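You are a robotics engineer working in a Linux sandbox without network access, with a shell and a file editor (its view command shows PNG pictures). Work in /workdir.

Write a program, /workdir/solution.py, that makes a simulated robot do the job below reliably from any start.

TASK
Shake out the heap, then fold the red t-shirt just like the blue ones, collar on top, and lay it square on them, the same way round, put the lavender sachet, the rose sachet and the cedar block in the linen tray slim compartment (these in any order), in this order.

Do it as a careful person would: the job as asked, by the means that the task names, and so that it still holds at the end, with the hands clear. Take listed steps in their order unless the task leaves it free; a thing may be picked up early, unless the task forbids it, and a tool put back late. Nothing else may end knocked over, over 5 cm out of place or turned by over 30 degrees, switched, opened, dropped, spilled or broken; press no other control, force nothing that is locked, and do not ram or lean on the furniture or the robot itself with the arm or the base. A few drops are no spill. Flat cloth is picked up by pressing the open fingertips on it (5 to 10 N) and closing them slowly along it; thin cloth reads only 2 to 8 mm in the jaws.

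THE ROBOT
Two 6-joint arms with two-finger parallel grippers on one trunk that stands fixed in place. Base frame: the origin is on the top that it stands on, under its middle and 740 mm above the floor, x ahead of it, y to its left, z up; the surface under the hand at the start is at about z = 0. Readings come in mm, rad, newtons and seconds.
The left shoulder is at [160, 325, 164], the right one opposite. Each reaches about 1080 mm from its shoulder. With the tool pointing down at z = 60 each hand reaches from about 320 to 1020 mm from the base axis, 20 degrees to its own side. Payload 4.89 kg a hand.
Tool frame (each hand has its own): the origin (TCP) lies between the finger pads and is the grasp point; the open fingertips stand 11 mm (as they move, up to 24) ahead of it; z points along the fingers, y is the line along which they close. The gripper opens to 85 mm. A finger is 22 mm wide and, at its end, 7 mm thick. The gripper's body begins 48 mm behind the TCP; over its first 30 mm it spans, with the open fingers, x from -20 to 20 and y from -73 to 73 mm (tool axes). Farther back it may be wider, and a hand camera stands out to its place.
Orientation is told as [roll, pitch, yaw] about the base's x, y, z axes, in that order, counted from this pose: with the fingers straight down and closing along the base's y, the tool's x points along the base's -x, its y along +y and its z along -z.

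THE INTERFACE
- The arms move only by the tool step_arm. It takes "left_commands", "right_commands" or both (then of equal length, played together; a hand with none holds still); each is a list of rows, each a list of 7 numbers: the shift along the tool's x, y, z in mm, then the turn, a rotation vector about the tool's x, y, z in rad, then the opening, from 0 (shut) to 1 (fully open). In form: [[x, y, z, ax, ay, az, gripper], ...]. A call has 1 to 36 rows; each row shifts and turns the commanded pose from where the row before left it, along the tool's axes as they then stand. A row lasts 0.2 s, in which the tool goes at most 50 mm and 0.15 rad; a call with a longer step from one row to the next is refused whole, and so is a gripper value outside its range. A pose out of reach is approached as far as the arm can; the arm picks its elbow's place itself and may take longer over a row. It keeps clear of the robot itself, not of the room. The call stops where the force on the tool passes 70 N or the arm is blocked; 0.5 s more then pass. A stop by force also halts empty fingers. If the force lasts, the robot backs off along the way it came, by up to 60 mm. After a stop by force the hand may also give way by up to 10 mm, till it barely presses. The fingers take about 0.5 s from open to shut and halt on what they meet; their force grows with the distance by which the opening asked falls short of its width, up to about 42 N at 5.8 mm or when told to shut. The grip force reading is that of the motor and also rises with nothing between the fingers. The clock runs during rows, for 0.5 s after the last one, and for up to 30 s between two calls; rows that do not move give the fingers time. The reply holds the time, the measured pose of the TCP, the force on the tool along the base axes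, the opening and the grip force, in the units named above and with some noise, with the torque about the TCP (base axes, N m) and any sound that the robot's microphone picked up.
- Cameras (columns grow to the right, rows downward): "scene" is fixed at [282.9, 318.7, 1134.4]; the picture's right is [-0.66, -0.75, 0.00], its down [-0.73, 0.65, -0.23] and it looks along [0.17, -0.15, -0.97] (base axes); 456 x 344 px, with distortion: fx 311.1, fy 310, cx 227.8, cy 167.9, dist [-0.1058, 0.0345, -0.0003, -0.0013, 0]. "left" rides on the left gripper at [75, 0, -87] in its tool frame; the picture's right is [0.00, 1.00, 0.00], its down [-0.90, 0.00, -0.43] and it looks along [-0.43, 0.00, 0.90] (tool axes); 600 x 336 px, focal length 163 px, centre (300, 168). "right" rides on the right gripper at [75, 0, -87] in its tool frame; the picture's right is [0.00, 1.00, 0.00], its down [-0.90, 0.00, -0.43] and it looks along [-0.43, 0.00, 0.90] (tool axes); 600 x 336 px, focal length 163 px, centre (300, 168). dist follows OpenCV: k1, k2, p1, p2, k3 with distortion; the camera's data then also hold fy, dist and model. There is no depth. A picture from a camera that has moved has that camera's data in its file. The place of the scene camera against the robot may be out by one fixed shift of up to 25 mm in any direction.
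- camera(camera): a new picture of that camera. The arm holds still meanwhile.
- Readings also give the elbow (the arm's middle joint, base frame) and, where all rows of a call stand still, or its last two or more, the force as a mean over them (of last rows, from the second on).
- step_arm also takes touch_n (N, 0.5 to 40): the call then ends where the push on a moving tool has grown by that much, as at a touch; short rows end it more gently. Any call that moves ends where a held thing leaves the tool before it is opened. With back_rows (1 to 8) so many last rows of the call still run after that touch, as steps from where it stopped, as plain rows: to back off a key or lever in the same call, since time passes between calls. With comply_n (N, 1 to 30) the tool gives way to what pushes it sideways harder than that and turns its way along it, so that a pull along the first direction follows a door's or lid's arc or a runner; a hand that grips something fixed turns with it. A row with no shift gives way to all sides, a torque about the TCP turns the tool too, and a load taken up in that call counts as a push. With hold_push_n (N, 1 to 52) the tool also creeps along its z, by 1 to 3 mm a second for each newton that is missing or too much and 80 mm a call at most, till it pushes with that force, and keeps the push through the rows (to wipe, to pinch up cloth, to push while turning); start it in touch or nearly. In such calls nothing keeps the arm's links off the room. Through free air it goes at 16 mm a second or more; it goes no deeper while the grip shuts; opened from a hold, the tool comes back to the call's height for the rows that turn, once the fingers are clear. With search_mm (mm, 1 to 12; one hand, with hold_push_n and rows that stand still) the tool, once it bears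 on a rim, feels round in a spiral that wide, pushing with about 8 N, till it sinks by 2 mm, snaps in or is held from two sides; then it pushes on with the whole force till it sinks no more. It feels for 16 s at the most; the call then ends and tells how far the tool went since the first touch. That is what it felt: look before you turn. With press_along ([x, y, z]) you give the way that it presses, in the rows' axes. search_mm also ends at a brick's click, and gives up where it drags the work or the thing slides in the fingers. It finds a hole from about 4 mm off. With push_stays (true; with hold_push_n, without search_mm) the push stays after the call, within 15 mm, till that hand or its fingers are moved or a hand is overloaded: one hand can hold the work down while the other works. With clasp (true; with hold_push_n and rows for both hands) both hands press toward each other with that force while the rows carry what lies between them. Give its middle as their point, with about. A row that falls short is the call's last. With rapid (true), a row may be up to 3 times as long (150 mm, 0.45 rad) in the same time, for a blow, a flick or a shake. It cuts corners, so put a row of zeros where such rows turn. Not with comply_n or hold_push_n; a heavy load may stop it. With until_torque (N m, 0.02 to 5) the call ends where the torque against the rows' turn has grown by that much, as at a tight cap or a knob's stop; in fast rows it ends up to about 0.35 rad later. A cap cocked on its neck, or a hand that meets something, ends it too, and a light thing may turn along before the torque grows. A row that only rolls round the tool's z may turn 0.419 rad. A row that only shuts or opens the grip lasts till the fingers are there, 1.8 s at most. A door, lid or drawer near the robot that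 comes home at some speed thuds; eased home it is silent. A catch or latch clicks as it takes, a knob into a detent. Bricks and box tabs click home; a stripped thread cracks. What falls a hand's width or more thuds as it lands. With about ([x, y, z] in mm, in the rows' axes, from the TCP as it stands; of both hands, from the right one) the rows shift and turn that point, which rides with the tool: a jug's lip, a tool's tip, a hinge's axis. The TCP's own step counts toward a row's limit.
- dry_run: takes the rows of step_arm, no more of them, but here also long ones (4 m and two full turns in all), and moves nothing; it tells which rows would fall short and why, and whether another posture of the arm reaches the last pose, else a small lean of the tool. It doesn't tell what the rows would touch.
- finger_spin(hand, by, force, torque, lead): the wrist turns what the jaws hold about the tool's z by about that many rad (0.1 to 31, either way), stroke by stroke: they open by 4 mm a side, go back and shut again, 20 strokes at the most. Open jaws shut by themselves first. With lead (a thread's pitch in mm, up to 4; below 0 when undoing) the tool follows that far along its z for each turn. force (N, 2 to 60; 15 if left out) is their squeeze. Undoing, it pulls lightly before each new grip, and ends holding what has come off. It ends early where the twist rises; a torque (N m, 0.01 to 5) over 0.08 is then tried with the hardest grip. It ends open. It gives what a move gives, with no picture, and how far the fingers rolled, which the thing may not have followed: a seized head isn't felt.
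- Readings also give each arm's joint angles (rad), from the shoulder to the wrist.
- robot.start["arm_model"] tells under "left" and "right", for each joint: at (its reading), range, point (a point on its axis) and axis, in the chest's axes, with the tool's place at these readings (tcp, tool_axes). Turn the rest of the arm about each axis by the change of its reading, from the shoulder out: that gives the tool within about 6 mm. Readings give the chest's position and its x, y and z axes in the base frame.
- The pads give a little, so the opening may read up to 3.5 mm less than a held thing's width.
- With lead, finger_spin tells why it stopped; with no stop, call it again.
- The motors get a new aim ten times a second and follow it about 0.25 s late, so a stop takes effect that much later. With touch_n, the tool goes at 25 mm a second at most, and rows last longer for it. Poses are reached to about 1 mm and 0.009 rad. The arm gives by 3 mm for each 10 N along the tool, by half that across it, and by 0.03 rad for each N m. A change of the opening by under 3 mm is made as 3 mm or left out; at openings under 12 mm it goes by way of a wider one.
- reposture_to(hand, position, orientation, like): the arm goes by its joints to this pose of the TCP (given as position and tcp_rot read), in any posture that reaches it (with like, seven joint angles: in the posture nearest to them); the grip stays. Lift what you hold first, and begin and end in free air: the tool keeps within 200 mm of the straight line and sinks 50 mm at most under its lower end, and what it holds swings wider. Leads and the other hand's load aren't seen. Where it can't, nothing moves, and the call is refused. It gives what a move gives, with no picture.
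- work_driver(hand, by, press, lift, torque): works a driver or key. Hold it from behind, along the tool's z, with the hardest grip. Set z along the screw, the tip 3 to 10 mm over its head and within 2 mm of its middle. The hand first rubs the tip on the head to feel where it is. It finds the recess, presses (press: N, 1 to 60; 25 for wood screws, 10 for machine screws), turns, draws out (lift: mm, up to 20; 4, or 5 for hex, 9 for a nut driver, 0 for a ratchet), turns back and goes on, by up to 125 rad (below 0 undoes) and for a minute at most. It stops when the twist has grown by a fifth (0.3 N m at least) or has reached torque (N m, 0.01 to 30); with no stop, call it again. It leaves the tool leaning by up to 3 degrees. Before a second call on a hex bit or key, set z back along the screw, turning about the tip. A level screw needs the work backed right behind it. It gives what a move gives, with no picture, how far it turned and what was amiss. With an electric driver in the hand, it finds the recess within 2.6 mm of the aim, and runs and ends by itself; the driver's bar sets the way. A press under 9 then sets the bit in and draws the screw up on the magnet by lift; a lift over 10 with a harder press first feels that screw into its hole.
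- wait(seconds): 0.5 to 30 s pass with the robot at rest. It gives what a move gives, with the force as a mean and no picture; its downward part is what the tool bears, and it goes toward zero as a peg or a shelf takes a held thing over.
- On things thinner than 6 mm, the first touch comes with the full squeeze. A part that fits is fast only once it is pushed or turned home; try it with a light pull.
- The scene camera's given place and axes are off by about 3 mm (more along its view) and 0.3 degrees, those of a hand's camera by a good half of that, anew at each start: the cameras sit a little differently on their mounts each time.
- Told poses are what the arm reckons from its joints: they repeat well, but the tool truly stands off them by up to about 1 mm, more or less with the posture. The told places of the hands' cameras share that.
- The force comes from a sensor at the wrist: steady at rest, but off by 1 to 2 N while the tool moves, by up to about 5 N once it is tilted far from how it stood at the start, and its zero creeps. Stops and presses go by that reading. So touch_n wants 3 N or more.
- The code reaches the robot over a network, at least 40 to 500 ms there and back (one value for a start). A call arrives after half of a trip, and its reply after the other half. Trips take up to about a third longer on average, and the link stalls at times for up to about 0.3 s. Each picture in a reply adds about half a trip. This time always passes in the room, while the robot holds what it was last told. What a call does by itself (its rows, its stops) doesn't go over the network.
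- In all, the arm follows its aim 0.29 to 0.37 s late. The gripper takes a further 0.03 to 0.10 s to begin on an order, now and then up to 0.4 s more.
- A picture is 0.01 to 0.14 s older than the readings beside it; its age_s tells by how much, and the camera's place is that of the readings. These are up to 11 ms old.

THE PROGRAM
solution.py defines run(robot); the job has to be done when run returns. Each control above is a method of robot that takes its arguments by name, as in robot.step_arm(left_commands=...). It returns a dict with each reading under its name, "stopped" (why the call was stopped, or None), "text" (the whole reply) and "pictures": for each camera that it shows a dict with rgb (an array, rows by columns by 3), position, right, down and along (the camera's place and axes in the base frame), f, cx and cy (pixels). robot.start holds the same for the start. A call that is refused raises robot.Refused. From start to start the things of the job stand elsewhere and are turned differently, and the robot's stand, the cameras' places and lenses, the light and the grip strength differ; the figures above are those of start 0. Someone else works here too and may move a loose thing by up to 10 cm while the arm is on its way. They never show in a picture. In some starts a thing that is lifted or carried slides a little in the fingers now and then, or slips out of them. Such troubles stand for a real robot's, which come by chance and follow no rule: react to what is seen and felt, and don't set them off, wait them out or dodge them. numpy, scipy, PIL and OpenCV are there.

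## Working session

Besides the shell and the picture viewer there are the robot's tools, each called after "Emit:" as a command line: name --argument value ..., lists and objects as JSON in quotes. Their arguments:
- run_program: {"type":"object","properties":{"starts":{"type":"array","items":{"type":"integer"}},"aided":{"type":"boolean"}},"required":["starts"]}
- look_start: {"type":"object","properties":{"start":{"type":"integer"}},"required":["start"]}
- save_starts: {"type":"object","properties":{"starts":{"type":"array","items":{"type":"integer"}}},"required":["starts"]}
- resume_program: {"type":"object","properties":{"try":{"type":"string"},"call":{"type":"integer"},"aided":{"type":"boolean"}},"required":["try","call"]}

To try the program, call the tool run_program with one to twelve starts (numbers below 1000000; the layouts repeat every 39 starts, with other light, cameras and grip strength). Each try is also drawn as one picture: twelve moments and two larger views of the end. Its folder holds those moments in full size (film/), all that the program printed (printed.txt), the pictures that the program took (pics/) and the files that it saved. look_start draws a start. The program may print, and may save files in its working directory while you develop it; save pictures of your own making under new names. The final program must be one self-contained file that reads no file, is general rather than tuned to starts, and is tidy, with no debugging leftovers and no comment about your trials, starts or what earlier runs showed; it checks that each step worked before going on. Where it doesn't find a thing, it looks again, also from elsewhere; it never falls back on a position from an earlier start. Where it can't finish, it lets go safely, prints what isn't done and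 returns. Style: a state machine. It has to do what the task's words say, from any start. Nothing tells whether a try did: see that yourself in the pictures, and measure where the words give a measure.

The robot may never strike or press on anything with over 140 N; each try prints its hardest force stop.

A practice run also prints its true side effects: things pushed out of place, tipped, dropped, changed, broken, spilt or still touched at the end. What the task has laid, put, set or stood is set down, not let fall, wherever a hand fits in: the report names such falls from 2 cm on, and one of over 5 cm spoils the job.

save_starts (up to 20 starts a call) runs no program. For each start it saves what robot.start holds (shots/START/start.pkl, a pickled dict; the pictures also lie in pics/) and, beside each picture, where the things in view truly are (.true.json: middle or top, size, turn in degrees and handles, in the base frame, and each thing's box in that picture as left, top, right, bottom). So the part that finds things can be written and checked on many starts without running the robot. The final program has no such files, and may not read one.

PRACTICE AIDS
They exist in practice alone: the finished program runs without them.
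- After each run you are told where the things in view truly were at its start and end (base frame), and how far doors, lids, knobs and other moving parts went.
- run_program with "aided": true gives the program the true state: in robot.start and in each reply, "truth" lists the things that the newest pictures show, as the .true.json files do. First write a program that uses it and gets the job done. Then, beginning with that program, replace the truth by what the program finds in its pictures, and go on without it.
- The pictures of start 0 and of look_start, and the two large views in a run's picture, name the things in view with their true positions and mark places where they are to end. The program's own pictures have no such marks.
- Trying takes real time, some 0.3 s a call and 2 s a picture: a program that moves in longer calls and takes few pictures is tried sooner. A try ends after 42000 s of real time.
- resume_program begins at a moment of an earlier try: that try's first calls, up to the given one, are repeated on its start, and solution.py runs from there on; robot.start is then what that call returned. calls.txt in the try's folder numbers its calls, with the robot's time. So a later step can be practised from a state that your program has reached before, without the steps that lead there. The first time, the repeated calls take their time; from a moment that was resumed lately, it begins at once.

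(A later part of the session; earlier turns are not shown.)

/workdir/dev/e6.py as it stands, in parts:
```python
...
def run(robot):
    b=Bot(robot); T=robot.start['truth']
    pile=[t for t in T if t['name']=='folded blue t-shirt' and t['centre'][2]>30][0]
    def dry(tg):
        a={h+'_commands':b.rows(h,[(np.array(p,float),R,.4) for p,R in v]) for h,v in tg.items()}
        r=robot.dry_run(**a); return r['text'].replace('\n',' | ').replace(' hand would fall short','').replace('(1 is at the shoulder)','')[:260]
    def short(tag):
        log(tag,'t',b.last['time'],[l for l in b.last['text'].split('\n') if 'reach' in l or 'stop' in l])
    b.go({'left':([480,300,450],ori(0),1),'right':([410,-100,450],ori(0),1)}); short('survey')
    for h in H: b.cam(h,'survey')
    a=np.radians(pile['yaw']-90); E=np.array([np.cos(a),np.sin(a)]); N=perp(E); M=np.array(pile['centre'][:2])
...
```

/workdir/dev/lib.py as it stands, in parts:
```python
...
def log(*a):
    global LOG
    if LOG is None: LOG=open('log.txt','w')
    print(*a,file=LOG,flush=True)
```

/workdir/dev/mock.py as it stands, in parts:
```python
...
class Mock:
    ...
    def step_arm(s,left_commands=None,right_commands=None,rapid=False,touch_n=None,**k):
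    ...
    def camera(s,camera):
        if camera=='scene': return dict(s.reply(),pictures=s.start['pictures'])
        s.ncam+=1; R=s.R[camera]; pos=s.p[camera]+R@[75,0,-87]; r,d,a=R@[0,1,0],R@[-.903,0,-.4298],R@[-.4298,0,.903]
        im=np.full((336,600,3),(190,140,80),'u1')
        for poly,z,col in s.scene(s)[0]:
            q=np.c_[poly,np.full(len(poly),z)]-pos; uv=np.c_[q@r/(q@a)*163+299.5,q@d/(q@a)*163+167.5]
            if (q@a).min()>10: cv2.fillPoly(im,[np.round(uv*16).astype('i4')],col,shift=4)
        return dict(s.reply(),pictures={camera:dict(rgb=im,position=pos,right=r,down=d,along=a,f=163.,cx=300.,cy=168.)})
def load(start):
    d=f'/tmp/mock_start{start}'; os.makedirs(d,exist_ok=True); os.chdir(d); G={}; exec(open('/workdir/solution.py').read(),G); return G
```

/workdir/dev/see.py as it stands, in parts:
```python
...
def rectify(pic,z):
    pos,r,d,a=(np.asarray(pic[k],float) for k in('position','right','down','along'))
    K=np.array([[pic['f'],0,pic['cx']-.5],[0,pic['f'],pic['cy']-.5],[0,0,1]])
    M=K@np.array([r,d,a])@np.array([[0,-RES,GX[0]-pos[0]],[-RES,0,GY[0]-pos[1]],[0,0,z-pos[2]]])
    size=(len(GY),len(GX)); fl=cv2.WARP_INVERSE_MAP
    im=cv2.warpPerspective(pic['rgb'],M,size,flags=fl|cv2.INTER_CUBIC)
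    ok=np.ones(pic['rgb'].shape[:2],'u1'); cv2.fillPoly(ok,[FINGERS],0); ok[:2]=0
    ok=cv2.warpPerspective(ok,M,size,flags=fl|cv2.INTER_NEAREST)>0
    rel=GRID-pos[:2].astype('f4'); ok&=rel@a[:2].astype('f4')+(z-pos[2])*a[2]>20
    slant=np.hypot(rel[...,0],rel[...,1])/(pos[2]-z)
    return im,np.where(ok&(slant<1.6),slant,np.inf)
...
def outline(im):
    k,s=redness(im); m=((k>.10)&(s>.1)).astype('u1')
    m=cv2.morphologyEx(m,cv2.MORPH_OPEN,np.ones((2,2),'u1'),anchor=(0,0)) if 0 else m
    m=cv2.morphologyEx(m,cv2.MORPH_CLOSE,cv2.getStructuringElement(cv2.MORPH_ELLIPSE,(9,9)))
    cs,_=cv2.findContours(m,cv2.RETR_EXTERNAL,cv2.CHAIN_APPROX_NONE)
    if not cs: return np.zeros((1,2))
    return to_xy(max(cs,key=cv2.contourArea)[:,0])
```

View /workdir/dev/v.png

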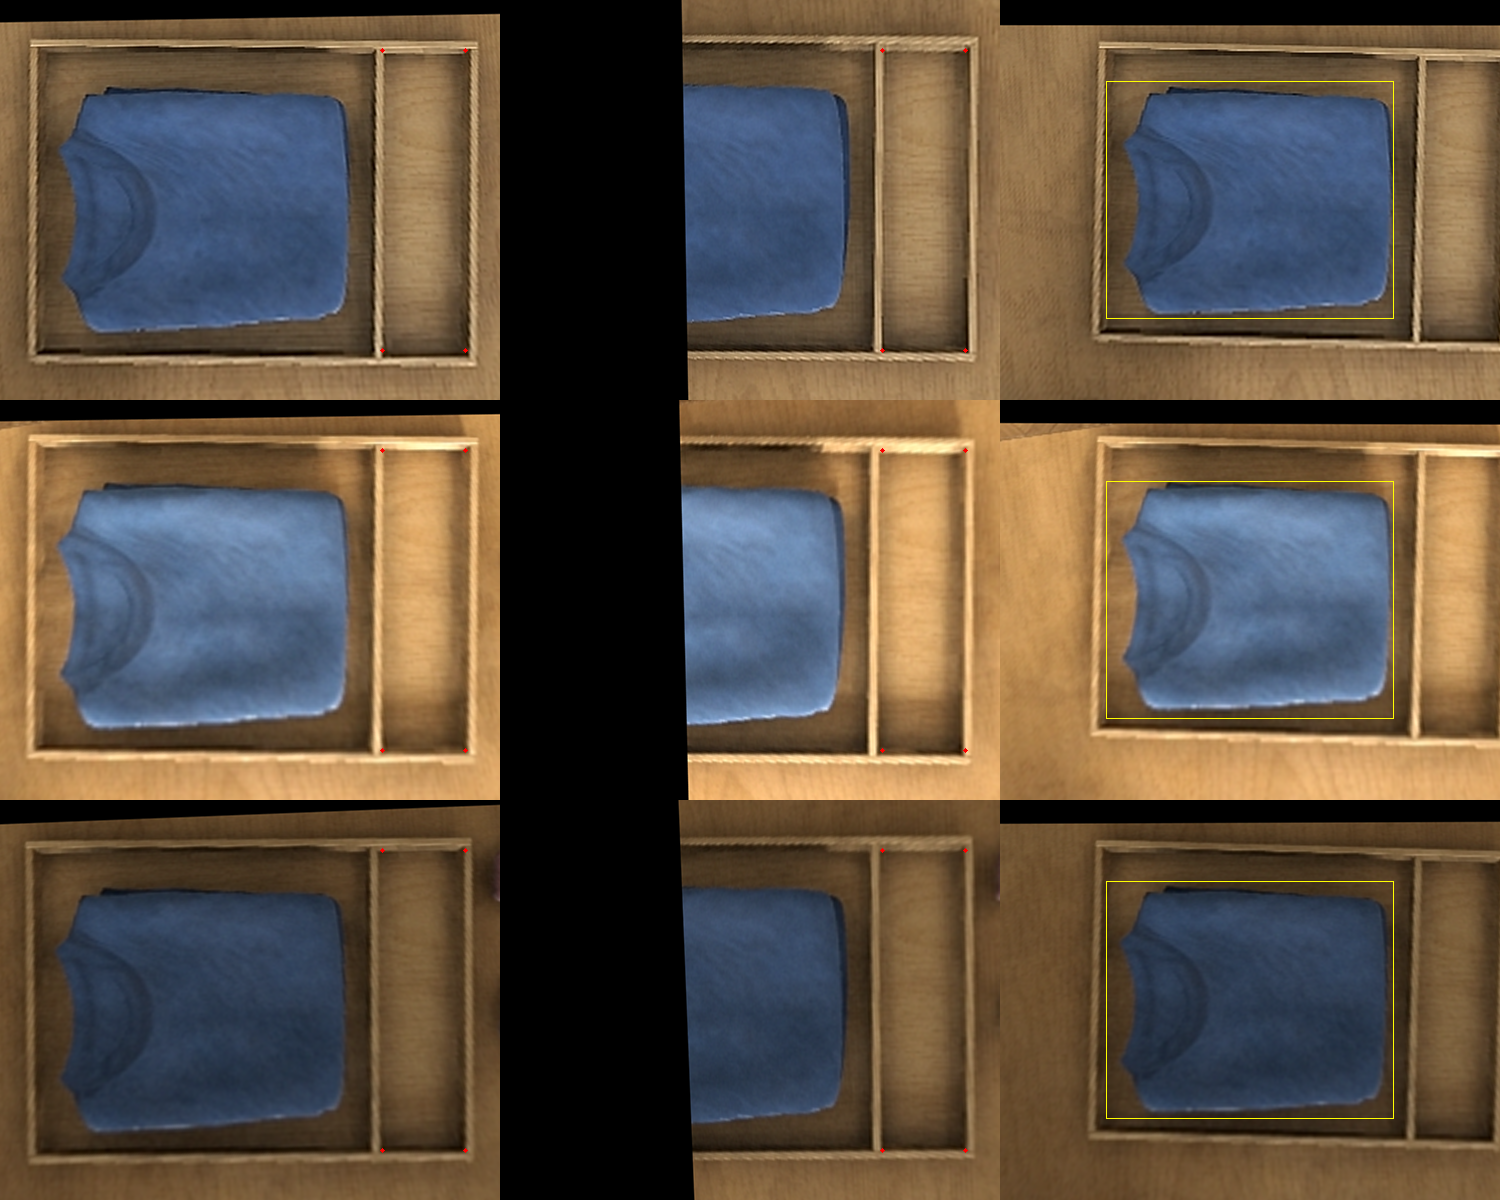

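```bash
mkdir -p /workdir/dev/src; cd /workdir/dev/src; cat > a_base.py <<'E'
"""Shake out a t-shirt, fold it, stack it on the folded ones and stow the scented things.

Lengths are in mm and angles in rad, in the robot's base frame unless a Frame is named.
"""
from collections import Counter, namedtuple
from enum import Enum, auto

import cv2
import numpy as np
from scipy.spatial.transform import Rotation

# The robot.
LEFT, RIGHT = HANDS = ("left", "right")
SIDE = {LEFT: 1, RIGHT: -1}
SHOULDER_AXIS = {LEFT: np.array([60.0, 420.0, 164.0]), RIGHT: np.array([60.0, -420.0, 164.0])}
ARM_LENGTH, ARM_OFFSET, WRIST_LINK, TOOL_LENGTH = 817.0, 134.0, 100.0, 242.0
BODY_RADIUS = 280.0             # a low wrist has to stay this far from its shoulder's axis
FINGERS_DOWN = np.diag([-1.0, 1.0, -1.0])
OPEN = 85.0
CAMERA_OFFSET = 75.0
GRIPPER_IN_PICTURE = np.array([
    (217, 183), (251, 183), (251, 222), (243, 266), (357, 266), (351, 218), (351, 183),
    (384, 183), (418, 234), (474, 234), (578, 336), (27, 336), (131, 234), (186, 234)])

# The things.
SHIRT_WIDTH, SHIRT_LENGTH = 315.0, 415.0
PILE_HEIGHT = 48.0
TRAY_LENGTH, TRAY_WIDTH, RIM_HEIGHT, TRAY_FLOOR = 360.0, 260.0, 22.0, 6.0
SLOT_LENGTH, SLOT_WIDTH, WALL = 240.0, 66.0, 8.0
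Kind = namedtuple("Kind", "length width tint")
SMALL_THINGS = {                # tint: magenta and warmth, counted from the table's
    "lavender sachet": Kind(54.0, 44.0, (0.18, -0.27)),
    "rose sachet": Kind(54.0, 44.0, (0.12, -0.09)),
    "cedar block": Kind(48.0, 30.0, (0.10, 0.04)),
}
THING_HEIGHT = 20.0

# Handling the cloth.
HEM_X = 338.0                   # where the hem of the spread shirt is laid
PINCH_OPENING, PINCH_INSET, PINCH_PUSH = 36.0, 14.0, 7.0
PINCH_DRAG = 11.0               # a pinch draws the whole garment outward by this much
HOVER = 100.0
HANG_X, HANG_HEIGHT = 360.0, 476.0


# ---------------------------------------------------------------- geometry

def heading(angle):
    return np.array([np.cos(angle), np.sin(angle)])


def bearing(vector):
    return float(np.arctan2(vector[1], vector[0]))


def distance(a, b):
    return float(np.linalg.norm(np.subtract(a, b)))


def nearest_turn(angle, near, period=np.pi):
    """The angle, changed by whole periods, that lies nearest to another."""
    return (angle - near + period / 2) % period - period / 2 + near


class Frame:
    """A place and a heading on the table: u runs along the heading, v to its left."""

    def __init__(self, origin, angle=0.0):
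        self.origin, self.angle = np.array(origin[:2], float), float(angle)
        self.along, self.across = heading(angle), heading(angle + np.pi / 2)

    def world(self, u, v):
        return self.origin + np.multiply.outer(u, self.along) + np.multiply.outer(v, self.across)

    def local(self, points):
        offset = np.asarray(points, float) - self.origin
        return offset @ self.along, offset @ self.across

    def moved(self, u=0.0, v=0.0, turn=0.0):
        return Frame(self.world(u, v), self.angle + turn)


class Outline:
    """The edge of a garment, measured in a frame."""

    def __init__(self, points, frame):
        self.points, self.frame = points, frame
        self.u, self.v = frame.local(points)
        self.length = self.u.max() - self.u.min()

    def sides(self, u):
        """The right and the left edge at u."""
        return self._extent(self.v, np.abs(self.u - u))

    def ends(self, v):
        """The near and the far edge at v."""
        return self._extent(self.u, np.abs(self.v - v))

    @staticmethod
    def _extent(values, gaps):
        band = values[gaps <= gaps.min() + 3]
        return np.array([band.min(), band.max()])

    def aligned(self, stations, left_share=0.5):
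        """The outline in a frame laid along its middle line (or one side) at these stations."""
        line = [self.sides(u) @ (1 - left_share, left_share) for u in stations]
        slope, offset = np.polyfit(stations, line, 1)
        return Outline(self.points, self.frame.moved(0, offset, np.arctan(slope)))

    def squared(self):
        """The outline of a folded garment in a frame at its middle, along its middle line."""
        stations = np.linspace(self.u.min() + 45, self.u.max() - 45, 12)
        straight = self.aligned(stations)
        return Outline(self.points, straight.frame.moved(straight.u.min() + straight.length / 2))

    def width(self):
        stations = np.linspace(self.u.min() + 45, self.u.max() - 45, 12)
        return float(np.percentile([np.ptp(self.sides(u)) for u in stations], 80))

    def tip(self, side):
        """The (u, v) of the farthest point to one side of the middle: a point of the collar."""
        band = np.abs(self.v - side * 52) < 34
        if not band.any():
            return np.zeros(2)
        farthest = band & (self.u > self.u[band].max() - 3)
        return np.array([self.u[band].max(), self.v[farthest].mean()])


# ---------------------------------------------------------------- the arms

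Pose = namedtuple("Pose", "position rotation opening")


def finger_reach(opening):
    """How far the fingertips stand ahead of the TCP."""
    return float(np.interp(opening, [0, 34, 60, OPEN], [24, 23, 19, 11]))


def reach_to_spare(hand, pose):
    """By how much the arm could stretch beyond this pose."""
    tool = pose.rotation[:, 2]
    wrist = pose.position - TOOL_LENGTH * tool - SHOULDER_AXIS[hand]
    plane = bearing(wrist) + SIDE[hand] * np.arcsin(min(1, ARM_OFFSET / np.hypot(*wrist[:2])))
    link = np.cross(tool, np.append(heading(plane + np.pi / 2), 0))
    forearm = wrist - WRIST_LINK * link / np.linalg.norm(link)
    return ARM_LENGTH - np.hypot(forearm[:2] @ heading(plane), forearm[2])


def leaning(place, height, yaw, opening, lean=0.0, toward=0.0):
    """The pose with the fingertips at a place, the fingers leaning toward a bearing."""
    tilt = Rotation.from_rotvec(lean * np.append(heading(toward - np.pi / 2), 0))
    rotation = (tilt * Rotation.from_euler("z", yaw)).as_matrix() @ FINGERS_DOWN
    tip = np.array([place[0], place[1], height])
    return Pose(tip - finger_reach(opening) * rotation[:, 2], rotation, opening)


def upright(hand, place, height, yaw, opening):
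    """The pose with the fingertips at a place, leaning no more than the arm's reach demands."""
    outward = bearing(np.subtract(place, SHOULDER_AXIS[hand][:2]))
    for lean in np.arange(0, 1.0, 0.04):
        pose = leaning(place, height, yaw, opening, lean, outward)
        if reach_to_spare(hand, pose) > 8:
            break
    return pose


def shifted(pose, by, opening=None):
    return Pose(pose.position + by, pose.rotation, pose.opening if opening is None else opening)


class Arms:
    """Moves the hands through poses and keeps the latest readings."""

    def __init__(self, robot):
        self.robot, self.reading = robot, robot.start
        self.opening = {hand: min(OPEN, self.width(hand)) for hand in HANDS}

    def pose(self, hand):
        turn = Rotation.from_euler("xyz", self.reading[hand + "_tcp_rot"]).as_matrix()
        position = np.array(self.reading[hand + "_position"], float)
        return Pose(position, turn @ FINGERS_DOWN, self.opening[hand])

    def tip(self, hand):
        pose = self.pose(hand)
        return pose.position + finger_reach(self.width(hand)) * pose.rotation[:, 2]

    def yaw(self, hand):
        return bearing(self.pose(hand).rotation[:, 1]) - np.pi / 2

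    def width(self, hand):
        return float(self.reading[hand + "_grip_width"])

    def holds_cloth(self, hands=HANDS):
        return all(self.opening[hand] == 0 and 1.0 < self.width(hand) < 25 for hand in hands)

    def picture(self, hand):
        return self.robot.camera(camera=hand)["pictures"][hand]

    def play(self, rows, **options):
        """Run one call's rows. False if it was refused or stopped."""
        try:
            self.reading = self.robot.step_arm(
                **{hand + "_commands": rows[hand] for hand in rows}, **options)
        except self.robot.Refused:
            return False
        for hand in rows:
            self.opening[hand] = rows[hand][-1][6] * OPEN
        return not self.reading["stopped"]

    def move(self, *waypoints, step=45.0, **options):
        """Go through waypoints, each a dict of poses by hand. True if the hands got there."""
        hands = [hand for hand in HANDS if any(hand in waypoint for waypoint in waypoints)]
        current = {hand: self.pose(hand) for hand in hands}
        path = []
        for waypoint in waypoints:
            target = {**current, **waypoint}
            path += self._between(current, target, step)
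            current = target
        for first in range(0, len(path), 36):
            part = path[first:first + 36]
            rows = {hand: self._rows([self.pose(hand)] + [poses[hand] for poses in part])
                    for hand in hands}
            if not self.play(rows, **options):
                return False
            if any(distance(self.pose(hand).position, part[-1][hand].position) > 12
                   for hand in hands):
                return False
        return True

    @staticmethod
    def _between(start, end, step):
        turns = {hand: Rotation.from_matrix(start[hand].rotation.T @ end[hand].rotation).as_rotvec()
                 for hand in start}
        count = int(np.ceil(max(
            max(distance(start[hand].position, end[hand].position) / step,
                np.linalg.norm(turns[hand]) / 0.135, 1) for hand in start)))
        return [{hand: Pose(a.position + share * (end[hand].position - a.position),
                            a.rotation @ Rotation.from_rotvec(share * turns[hand]).as_matrix(),
                            a.opening + share * (end[hand].opening - a.opening))
                 for hand, a in start.items()}
                for share in np.arange(1, count + 1) / count]

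    @staticmethod
    def _rows(poses):
        return [[*(a.rotation.T @ (b.position - a.position)).tolist(),
                 *Rotation.from_matrix(a.rotation.T @ b.rotation).as_rotvec().tolist(),
                 float(np.clip(b.opening / OPEN, 0, 1))] for a, b in zip(poses, poses[1:])]

    def travel(self, target):
        """Take both hands to poses, round a corner where one has to pass behind the other."""
        start = {hand: self.pose(hand) for hand in HANDS}

        def gap(poses):
            return poses[LEFT].position - poses[RIGHT].position

        staggered = [poses for poses in (start, target)
                     if gap(poses)[0] < -220 and gap(poses)[1] < 200]
        if len(staggered) != 1:
            return self.move(target)
        abreast = target if staggered[0] is start else start
        corner = {hand: shifted(pose, [0, abreast[hand].position[1] - pose.position[1], 0])
                  for hand, pose in staggered[0].items()}
        return self.move(corner, target)

    def pinch(self, poses, push=PINCH_PUSH):
        """Press the fingertips on the cloth at these poses and close them along it."""
        if not self.move({hand: shifted(pose, [0, 0, 9]) for hand, pose in poses.items()}):
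            return False
        shares = [1, 1, 1, 0.75, 0.5, 0.25, 0]
        self.play({hand: [[0] * 6 + [share * pose.opening / OPEN] for share in shares]
                   for hand, pose in poses.items()}, hold_push_n=push)
        return self.holds_cloth(poses)

    def let_go(self, hands=HANDS, stroke=(0.0, 0.0)):
        """Open low over the cloth, stroke the pinched pleat flat and rise."""
        poses = {hand: self.pose(hand) for hand in hands}
        steps = [(0, 2), (0, 4), (0.5, 4), (1, 5), (1, 60), (1, 110)]
        return self.move(*[{hand: shifted(pose, np.append(np.multiply(stroke, share), rise), 38.0)
                            for hand, pose in poses.items()} for share, rise in steps])
E
cat > b_see.py <<'E'


# ---------------------------------------------------------------- seeing

Thing = namedtuple("Thing", "frame length width")


class PlanView:
    """Hand camera pictures laid on a level plane, as if seen from straight above."""

    def __init__(self, pictures, frame, half_size, height, pixel=2.0):
        self.frame, self.half_size, self.pixel = frame, np.array(half_size, float), pixel
        self.u = np.arange(-half_size[0], half_size[0], pixel)
        self.v = np.arange(-half_size[1], half_size[1], pixel)
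        places = frame.world(*np.meshgrid(self.u, self.v))
        points = np.dstack([places, np.full(places.shape[:2], height)])
        self.rgb = np.zeros(points.shape, np.float32)
        best_slant = np.full(points.shape[:2], 1.6)
        for picture in pictures:
            rgb, slant = self._sample(picture, points)
            better = slant < best_slant
            self.rgb[better], best_slant[better] = rgb[better], slant[better]
        self.seen = best_slant < 1.6
        red, green, blue = cv2.split(cv2.GaussianBlur(self.rgb, (0, 0), 0.8))
        self.brightness = red + green + blue + 30
        self.magenta = (red - 2 * green + blue) / self.brightness
        self.warmth = (red - blue) / self.brightness

    @staticmethod
    def _sample(picture, points):
        """The picture's colours at the points, and how slantwise it sees them."""
        rays = points - picture["position"]
        depth = np.maximum(rays @ picture["along"], 1.0)
        columns = (picture["f"] * (rays @ picture["right"]) / depth + picture["cx"] - 0.5)
        rows = (picture["f"] * (rays @ picture["down"]) / depth + picture["cy"] - 0.5)
        columns, rows = columns.astype(np.float32), rows.astype(np.float32)
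        clear = np.ones(picture["rgb"].shape[:2], np.uint8)
        cv2.fillPoly(clear, [GRIPPER_IN_PICTURE], 0)
        clear = cv2.remap(clear, columns, rows, cv2.INTER_NEAREST) > 0
        slant = np.hypot(rays[..., 0], rays[..., 1]) / np.abs(rays[..., 2])
        rgb = cv2.remap(picture["rgb"], columns, rows, cv2.INTER_CUBIC, borderMode=cv2.BORDER_REPLICATE)
        return rgb, np.where(clear & (depth > 20), slant, np.inf)

    def patches(self, mask, bridge=0.0):
        """The outer contours of a mask, largest first, with gaps up to bridge closed."""
        size = int(bridge / self.pixel) | 1
        disc = cv2.getStructuringElement(cv2.MORPH_ELLIPSE, (size, size))
        mask = cv2.morphologyEx((mask & self.seen).astype(np.uint8), cv2.MORPH_CLOSE, disc)
        contours, _ = cv2.findContours(mask, cv2.RETR_EXTERNAL, cv2.CHAIN_APPROX_NONE)
        return sorted(contours, key=cv2.contourArea, reverse=True)

    def area(self, contour):
        return cv2.contourArea(contour) * self.pixel ** 2

    def inside(self, contour):
        return cv2.fillPoly(np.zeros(self.seen.shape, np.uint8), [contour], 1) > 0

    def points(self, contour):
        return self.frame.world(*(contour[:, 0] * self.pixel - self.half_size).T)

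    def is_whole(self, contour):
        """Whether the patch lies clear of everything that the pictures miss."""
        seen = cv2.erode(self.seen.astype(np.uint8), np.ones((5, 5), np.uint8), borderValue=0)
        return bool(seen[contour[:, 0, 1], contour[:, 0, 0]].all())

    def red_shirt(self):
        """The contour of the red shirt, or None."""
        patches = self.patches((self.magenta > 0.10) & (self.warmth > 0.10), bridge=18)
        return patches[0] if patches and self.area(patches[0]) > 10000 else None

    def print_area(self, contour):
        """How much of the pale print on the shirt's front shows."""
        hull = self.inside(cv2.convexHull(contour))
        white = (self.warmth < 0.08) & (self.brightness > 1.3 * np.median(self.brightness[hull]))
        core = cv2.erode(hull.astype(np.uint8), np.ones((15, 15), np.uint8)) > 0
        return (white & core & self.inside(contour)).sum() * self.pixel ** 2


def bounding_box(points):
    """The smallest rectangle round the points, its frame along the longer side."""
    centre, (a, b), degrees = cv2.minAreaRect(points.astype(np.float32))
    angle = np.radians(degrees) + (np.pi / 2 if b > a else 0)
    return Thing(Frame(centre, angle), max(a, b), min(a, b))


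def farthest_pair(points):
    hull = cv2.convexHull(points.astype(np.float32))[:, 0].astype(float)
    gaps = np.linalg.norm(hull[:, None] - hull[None], axis=2)
    return hull[list(np.unravel_index(gaps.argmax(), gaps.shape))]


def find_pile(view):
    """The outline of the folded blue shirts in a frame heading from collar to fold, or None."""
    for contour in view.patches((view.warmth < -0.04) & (view.magenta > -0.025), bridge=8):
        points = view.points(contour)
        box = bounding_box(points)
        if (180 < box.length < 290 and 140 < box.width < 240 and view.is_whole(contour)
                and view.area(contour) > 0.8 * box.length * box.width):
            ways = [Outline(points, box.frame.moved(turn=turn)).squared() for turn in (0, np.pi)]
            return max(ways, key=neckline_depth)
    return None


def neckline_depth(outline):
    """How far the middle of the near end is scooped out between two collar points."""
    def near(offsets):
        return np.array([outline.ends(v)[0] for v in offsets])

    points = [near(side * np.arange(38, 66, 4)).min() for side in (1, -1)]
    return near(np.arange(-20, 21, 5)).mean() - np.mean(points)


def find_slot(pictures, guess):
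    """The frame of the slim compartment, fitted to its four bright walls near a guess, or None."""
    def best_pair(profile, places, spacing):
        ridge = profile - np.maximum(np.roll(profile, 7), np.roll(profile, -7))
        half = int(round(spacing / 2))
        score = np.where(np.abs(places) < 35, np.roll(ridge, half) + np.roll(ridge, -half), -np.inf)
        return score.max(), places[score.argmax()]

    fits = []
    for turn in np.radians(np.arange(-6, 6.1, 1.0)):
        view = PlanView(pictures, guess.moved(turn=turn), (90, 180), RIM_HEIGHT, pixel=1.0)
        light = np.ma.array(np.log(view.brightness), mask=~view.seen)
        along = light[np.abs(view.v) < 100].mean(axis=0).filled(np.inf)
        across = light[:, np.abs(view.u) < 30].mean(axis=1).filled(np.inf)
        if np.isfinite(along).all() and np.isfinite(across[np.abs(view.v) < 150]).all():
            score_u, u = best_pair(along, view.u, SLOT_WIDTH + WALL)
            score_v, v = best_pair(np.nan_to_num(across, posinf=10), view.v, SLOT_LENGTH + WALL)
            fits.append((score_u, score_v, view.frame.moved(u, v)))
    if not fits:
        return None
    score_u, score_v, frame = max(fits, key=lambda fit: fit[0])
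    return frame if score_u > 0.12 and score_v > 0.1 else None


def find_small_things(picture, centre):
    """The sachets and the block that a picture shows round a place, by name."""
    view = PlanView([picture], Frame(centre), (260, 400), THING_HEIGHT / 2, pixel=1.0)
    wood = view.seen & (view.warmth > 0.06) & (np.abs(view.magenta + 0.025) < 0.045)
    if not wood.any():
        return {}
    wood &= view.brightness >= np.median(view.brightness[wood])
    magenta = cv2.GaussianBlur(view.magenta, (0, 0), 1.2) - np.median(view.magenta[wood])
    warmth = view.warmth - np.median(view.warmth[wood])
    mask = cv2.morphologyEx((magenta > 0.06).astype(np.uint8), cv2.MORPH_OPEN, np.ones((7, 7), np.uint8))
    found = {}
    for contour in view.patches(mask > 0, bridge=13):
        if not 800 < view.area(contour) < 5000 or not view.is_whole(contour):
            continue
        inside = view.inside(contour)
        tint = np.median(magenta[inside]), np.median(warmth[inside])
        name = min(SMALL_THINGS, key=lambda name: distance(SMALL_THINGS[name].tint, tint))
        kind = SMALL_THINGS[name]
        frame, misfit = fit_box(view.points(contour), kind, picture["position"])
        if distance(kind.tint, tint) < 0.11 and misfit < found.get(name, (None, 7.0))[1]:
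            found[name] = Thing(frame, kind.length, kind.width), misfit
    return {name: thing for name, (thing, _) in found.items()}


def fit_box(points, kind, eye):
    """The frame of a box with this silhouette at half its height, and the misfit of its shape."""
    directions = heading(np.radians(np.arange(0, 180, 5))).T
    high, low = (points @ directions.T).max(axis=0), (points @ directions.T).min(axis=0)
    centre = np.linalg.lstsq(directions, (high + low) / 2, rcond=None)[0]
    smear = (centre - eye[:2]) * THING_HEIGHT / (eye[2] - THING_HEIGHT / 2)
    breadth = high - low - 0.7 * np.abs(directions @ smear)
    fits = []
    for angle in np.radians(np.arange(0, 180, 1.5)):
        frame = Frame(centre, angle)
        rounding = 10.0
        expected = ((kind.length - rounding) * np.abs(directions @ frame.along)
                    + (kind.width - rounding) * np.abs(directions @ frame.across) + rounding)
        error = breadth - expected
        fits.append((np.std(error) + 0.4 * abs(error.mean()), frame))
    misfit, frame = min(fits, key=lambda fit: fit[0])
    return frame, misfit
E
cat > /workdir/dev/tsee.py <<'E'
import sys,pickle,glob,json,numpy as np,cv2
exec(open('/workdir/dev/src/a_base.py').read()+open('/workdir/dev/src/b_see.py').read())
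def tr(T,n): 
    q=[t for t in T if t['name']==n and (n!='folded blue t-shirt' or t['centre'][2]>30)]; return q[0] if q else None
r1=lambda *a:[round(float(x),1) for x in a]
for d in sorted(glob.glob('/workdir/runs/009_*')):
    L=lambda n:pickle.load(open(f'{d}/{n}.pkl','rb')); s=int(d.split('start')[1])
    T=json.load(open(f'/workdir/shots/{s}/pics/000_scene.true.json'))['things']+L('tray_left')['truth']+L('items_left')['truth']
    p=tr(T,'folded blue t-shirt'); F=Frame(p['centre'],np.radians(p['yaw']-90)); out=[s]
    for pics,fr,hs,px in(([L('survey_left')['pic'],L('survey_right')['pic']],Frame((600,100)),(520,800),3),([L('tray_left')['pic']],F,(200,200),1.5)):
        o=find_pile(PlanView(pics,fr,hs,38,px))
        out.append(o and r1(*F.local(o.frame.origin),np.degrees(nearest_turn(o.frame.angle-F.angle,0,2*np.pi)),o.length,o.width(),neckline_depth(o),neckline_depth(Outline(o.points,o.frame.moved(turn=np.pi)))))
    c=tr(T,'linen tray slim compartment'); C=Frame(c['top'],np.radians(c['yaw']-90))
    for n in('tray_left','slot_left'):
        f=find_slot([L(n)['pic']],o.frame.moved(171)); out.append(f and r1(*C.local(f.origin),np.degrees(nearest_turn(f.angle-C.angle,0,2*np.pi))))
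    print(*out)
    for n in('tray','slot','items','item0','item1','item2'):
        try: pic=L(n+'_left')['pic']
        except FileNotFoundError: continue
        fo=find_small_things(pic,C.world(100,0)); out=[]
        for k,t in fo.items():
            q=tr(T,k); out.append(k[:3]+str([round(x) for x in(*(t.frame.origin-q['centre'][:2]),np.degrees(nearest_turn(t.frame.angle-np.radians(q['yaw']),0)))]).replace(' ',''))
        print(' |',n,*out,end='')
    print()
E
cd /workdir; time python3 dev/tsee.py
```

```text
14 [2.9, 1.4, 1.3, 214.2, 171.0, 7.5, -0.9] [4.2, 0.1, 0.2, 216.1, 178.5, 9.4, -0.4] [1.6, -1.3, 0.2] [1.6, -0.3, -0.8]
 | tray lav[2,-1,0] | slot lav[2,-1,0] ros[0,0,3] ced[1,-1,0] | items lav[2,0,0] ros[1,0,2] ced[1,0,1] | item0 lav[1,0,-2] | item1 lav[2,0,0] ros[1,1,-1] ced[3,2,1] | item2 ced[2,0,1]
15 [5.2, 3.5, 0.1, 219.2, 183.7, 9.0, -0.2] [4.3, 0.3, 0.4, 218.9, 181.5, 10.4, -0.8] [-0.1, -0.7, 0.4] [-0.1, 1.3, 0.4]
 | tray lav[1,0,-1] ros[0,0,-2] ced[1,0,0] | slot ros[-2,2,-1] ced[-2,1,2] | items lav[-1,2,-2] ros[0,3,-1] ced[0,2,2] | item0 lav[0,1,-1] ros[0,1,-1] ced[0,2,0] | item1 ros[0,2,-1] | item2 lav[0,3,-4] ros[1,2,-1] ced[1,1,0]
19 [-0.1, 1.9, 0.1, 215.9, 178.4, 8.4, -0.7] [4.0, -0.6, 0.2, 216.4, 180.0, 9.8, -0.6] [-1.4, -0.2, 0.2] [-2.4, -0.2, 0.2]
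 | tray lav[0,1,-3] ros[-1,1,-1] ced[-1,0,1] | slot ros[-3,2,-1] ced[-3,1,2] | items lav[-1,3,1] ros[-1,1,-4] ced[-2,1,2] | item0 lav[0,1,0] ros[0,-1,-1] | item1 lav[-2,1,1] ros[-2,0,-1] | item2 ced[0,1,1]
20 [-0.8, -1.4, -0.7, 216.0, 183.0, 6.5, -1.4] [3.3, -0.3, 0.1, 217.5, 182.7, 10.4, 0.0] [-2.7, -0.9, 0.1] [-1.7, -3.0, -0.9]
 | tray lav[-1,1,0] ros[-2,0,1] | slot lav[-1,1,0] ros[-1,0,-1] | items lav[0,1,-1] ros[0,0,-1] ced[-1,0,1] | item0 lav[0,1,0] ros[0,-1,1] ced[-1,-3,0] | item1 lav[0,2,-1] ros[0,1,-1] ced[0,-1,1] | item2 lav[0,3,-1] ros[0,2,-3] ced[1,0,0]
23 [3.2, 0.2, 0.2, 220.4, 186.8, 7.7, -1.4] [4.8, -0.9, 0.5, 221.6, 187.6, 11.0, -1.1] None [-1.3, -0.3, -0.5]
 | tray lav[8,-1,-1] ros[8,3,-1] ced[8,3,2] | slot ros[2,3,-1] ced[2,4,2] | items lav[1,0,-1] ros[1,4,-1] ced[1,4,2] | item0 lav[3,1,0] | item1 lav[0,-1,3] ros[0,5,-2] | item2 ced[4,1,2]
24 [1.0, -0.8, 1.0, 221.3, 182.6, 7.8, -0.5] [0.1, 0.7, 0.7, 222.0, 184.6, 10.5, -0.4] [-1.0, -2.5, -0.3] [-0.9, -3.4, 0.7]
 | tray ros[0,2,2] ced[1,1,0] | slot ros[0,1,2] ced[1,0,0] | items lav[0,-3,-2] ros[0,0,2] ced[1,1,-2] | item0 ros[-1,2,2] lav[1,0,1] ced[0,3,1] | item1 ros[0,0,2] ced[0,1,-2] | item2 lav[1,-4,-2] ros[0,-1,1] ced[1,0,0]
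3 [6.3, 3.1, 0.7, 219.5, 177.6, 8.7, -1.7] [5.5, -1.4, 0.2, 219.4, 181.5, 9.8, -0.7] [2.2, -3.2, 0.2] [1.2, 0.7, -0.8]
 | tray lav[2,-3,-2] ros[1,-2,-1] | slot lav[2,1,-2] ros[2,1,-2] | items lav[2,1,0] ros[2,2,-2] ced[3,2,-2] | item0 lav[1,1,0] | item1 lav[0,1,0] ros[0,2,-2] | item2 lav[0,3,2] ros[0,2,1] ced[3,2,0]
30 [3.5, 2.8, 0.1, 222.4, 183.8, 8.8, -1.0] [3.9, 1.2, 0.7, 220.6, 183.1, 10.1, 0.1] [0.6, -0.1, -0.3] [-0.4, 0.9, -0.3]
 | tray lav[1,0,1] ros[1,0,2] | slot lav[0,0,1] ros[1,0,2] | items lav[-1,1,1] ros[0,1,0] ced[0,1,0] | item0 lav[0,0,1] ros[0,0,0] | item1 ros[0,0,1] ced[0,1,0] | item2 lav[-2,0,-1] ros[0,-1,1] ced[0,0,0]
33 [2.0, 1.0, 0.9, 218.8, 176.0, 8.2, 2.4] [4.7, 2.0, -0.0, 217.5, 181.5, 9.4, 0.2] [1.1, 0.9, -1.0] [-1.9, -0.1, -0.0]
 | tray lav[2,1,-3] ros[3,2,2] | slot ros[-1,3,0] | items lav[-2,1,2] ros[-1,3,-1] ced[1,6,3] | item0 lav[-1,1,0] ros[1,5,-1] | item1 lav[-2,0,2] ros[-1,1,-1] | item2 ced[0,1,-1]
37 [-0.4, -2.8, 1.0, 218.8, 180.1, 8.3, -1.3] [0.3, -0.9, 0.3, 218.0, 182.7, 10.7, -0.8] [-5.8, -1.3, -0.7] [-3.8, -3.3, -0.7]
 | tray lav[-5,-1,-1] ros[-7,-2,1] ced[-5,-3,0] | slot ros[-4,-2,1] ced[-2,-2,-2] | items lav[0,0,-4] ros[-1,-1,2] ced[0,-1,-3] | item0 lav[0,-1,-1] | item1 lav[0,1,0] ros[-1,0,1] ced[0,-2,-2] | item2 lav[0,3,0] ros[-2,0,1] ced[0,-1,0]
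6 [1.9, 1.1, 0.2, 217.5, 177.2, 6.9, -0.9] [1.6, -0.7, -0.3, 217.7, 180.0, 10.6, -0.3] [-2.4, -1.9, 0.7] [-1.5, 0.1, 0.7]
 | tray lav[-2,0,1] ros[-2,-1,-1] | slot lav[-1,1,1] ced[-1,1,2] | items ros[0,0,2] lav[0,1,1] ced[0,0,2] | item0 ros[0,-1,1] lav[0,1,1] | item1 ros[0,1,1] ced[0,1,1] | item2 ced[1,1,-1]
8 [3.4, -1.5, -0.5, 219.1, 180.2, 8.8, 0.2] [2.6, -0.9, 0.2, 219.0, 181.5, 10.1, -0.4] [-0.1, -1.8, -0.8] [0.9, -2.8, -0.8]
 | tray lav[1,0,-1] | slot lav[1,-1,-1] ced[1,0,-2] | items lav[1,0,-1] ros[1,1,-2] ced[1,1,-2] | item0 lav[2,0,-1] | item1 lav[2,-2,-4] ros[2,0,-1] | item2 lav[2,-3,0] ros[1,-1,-1] ced[2,-1,-2]
real	0m14.335s
user	0m13.982s
sys	0m1.320s
```

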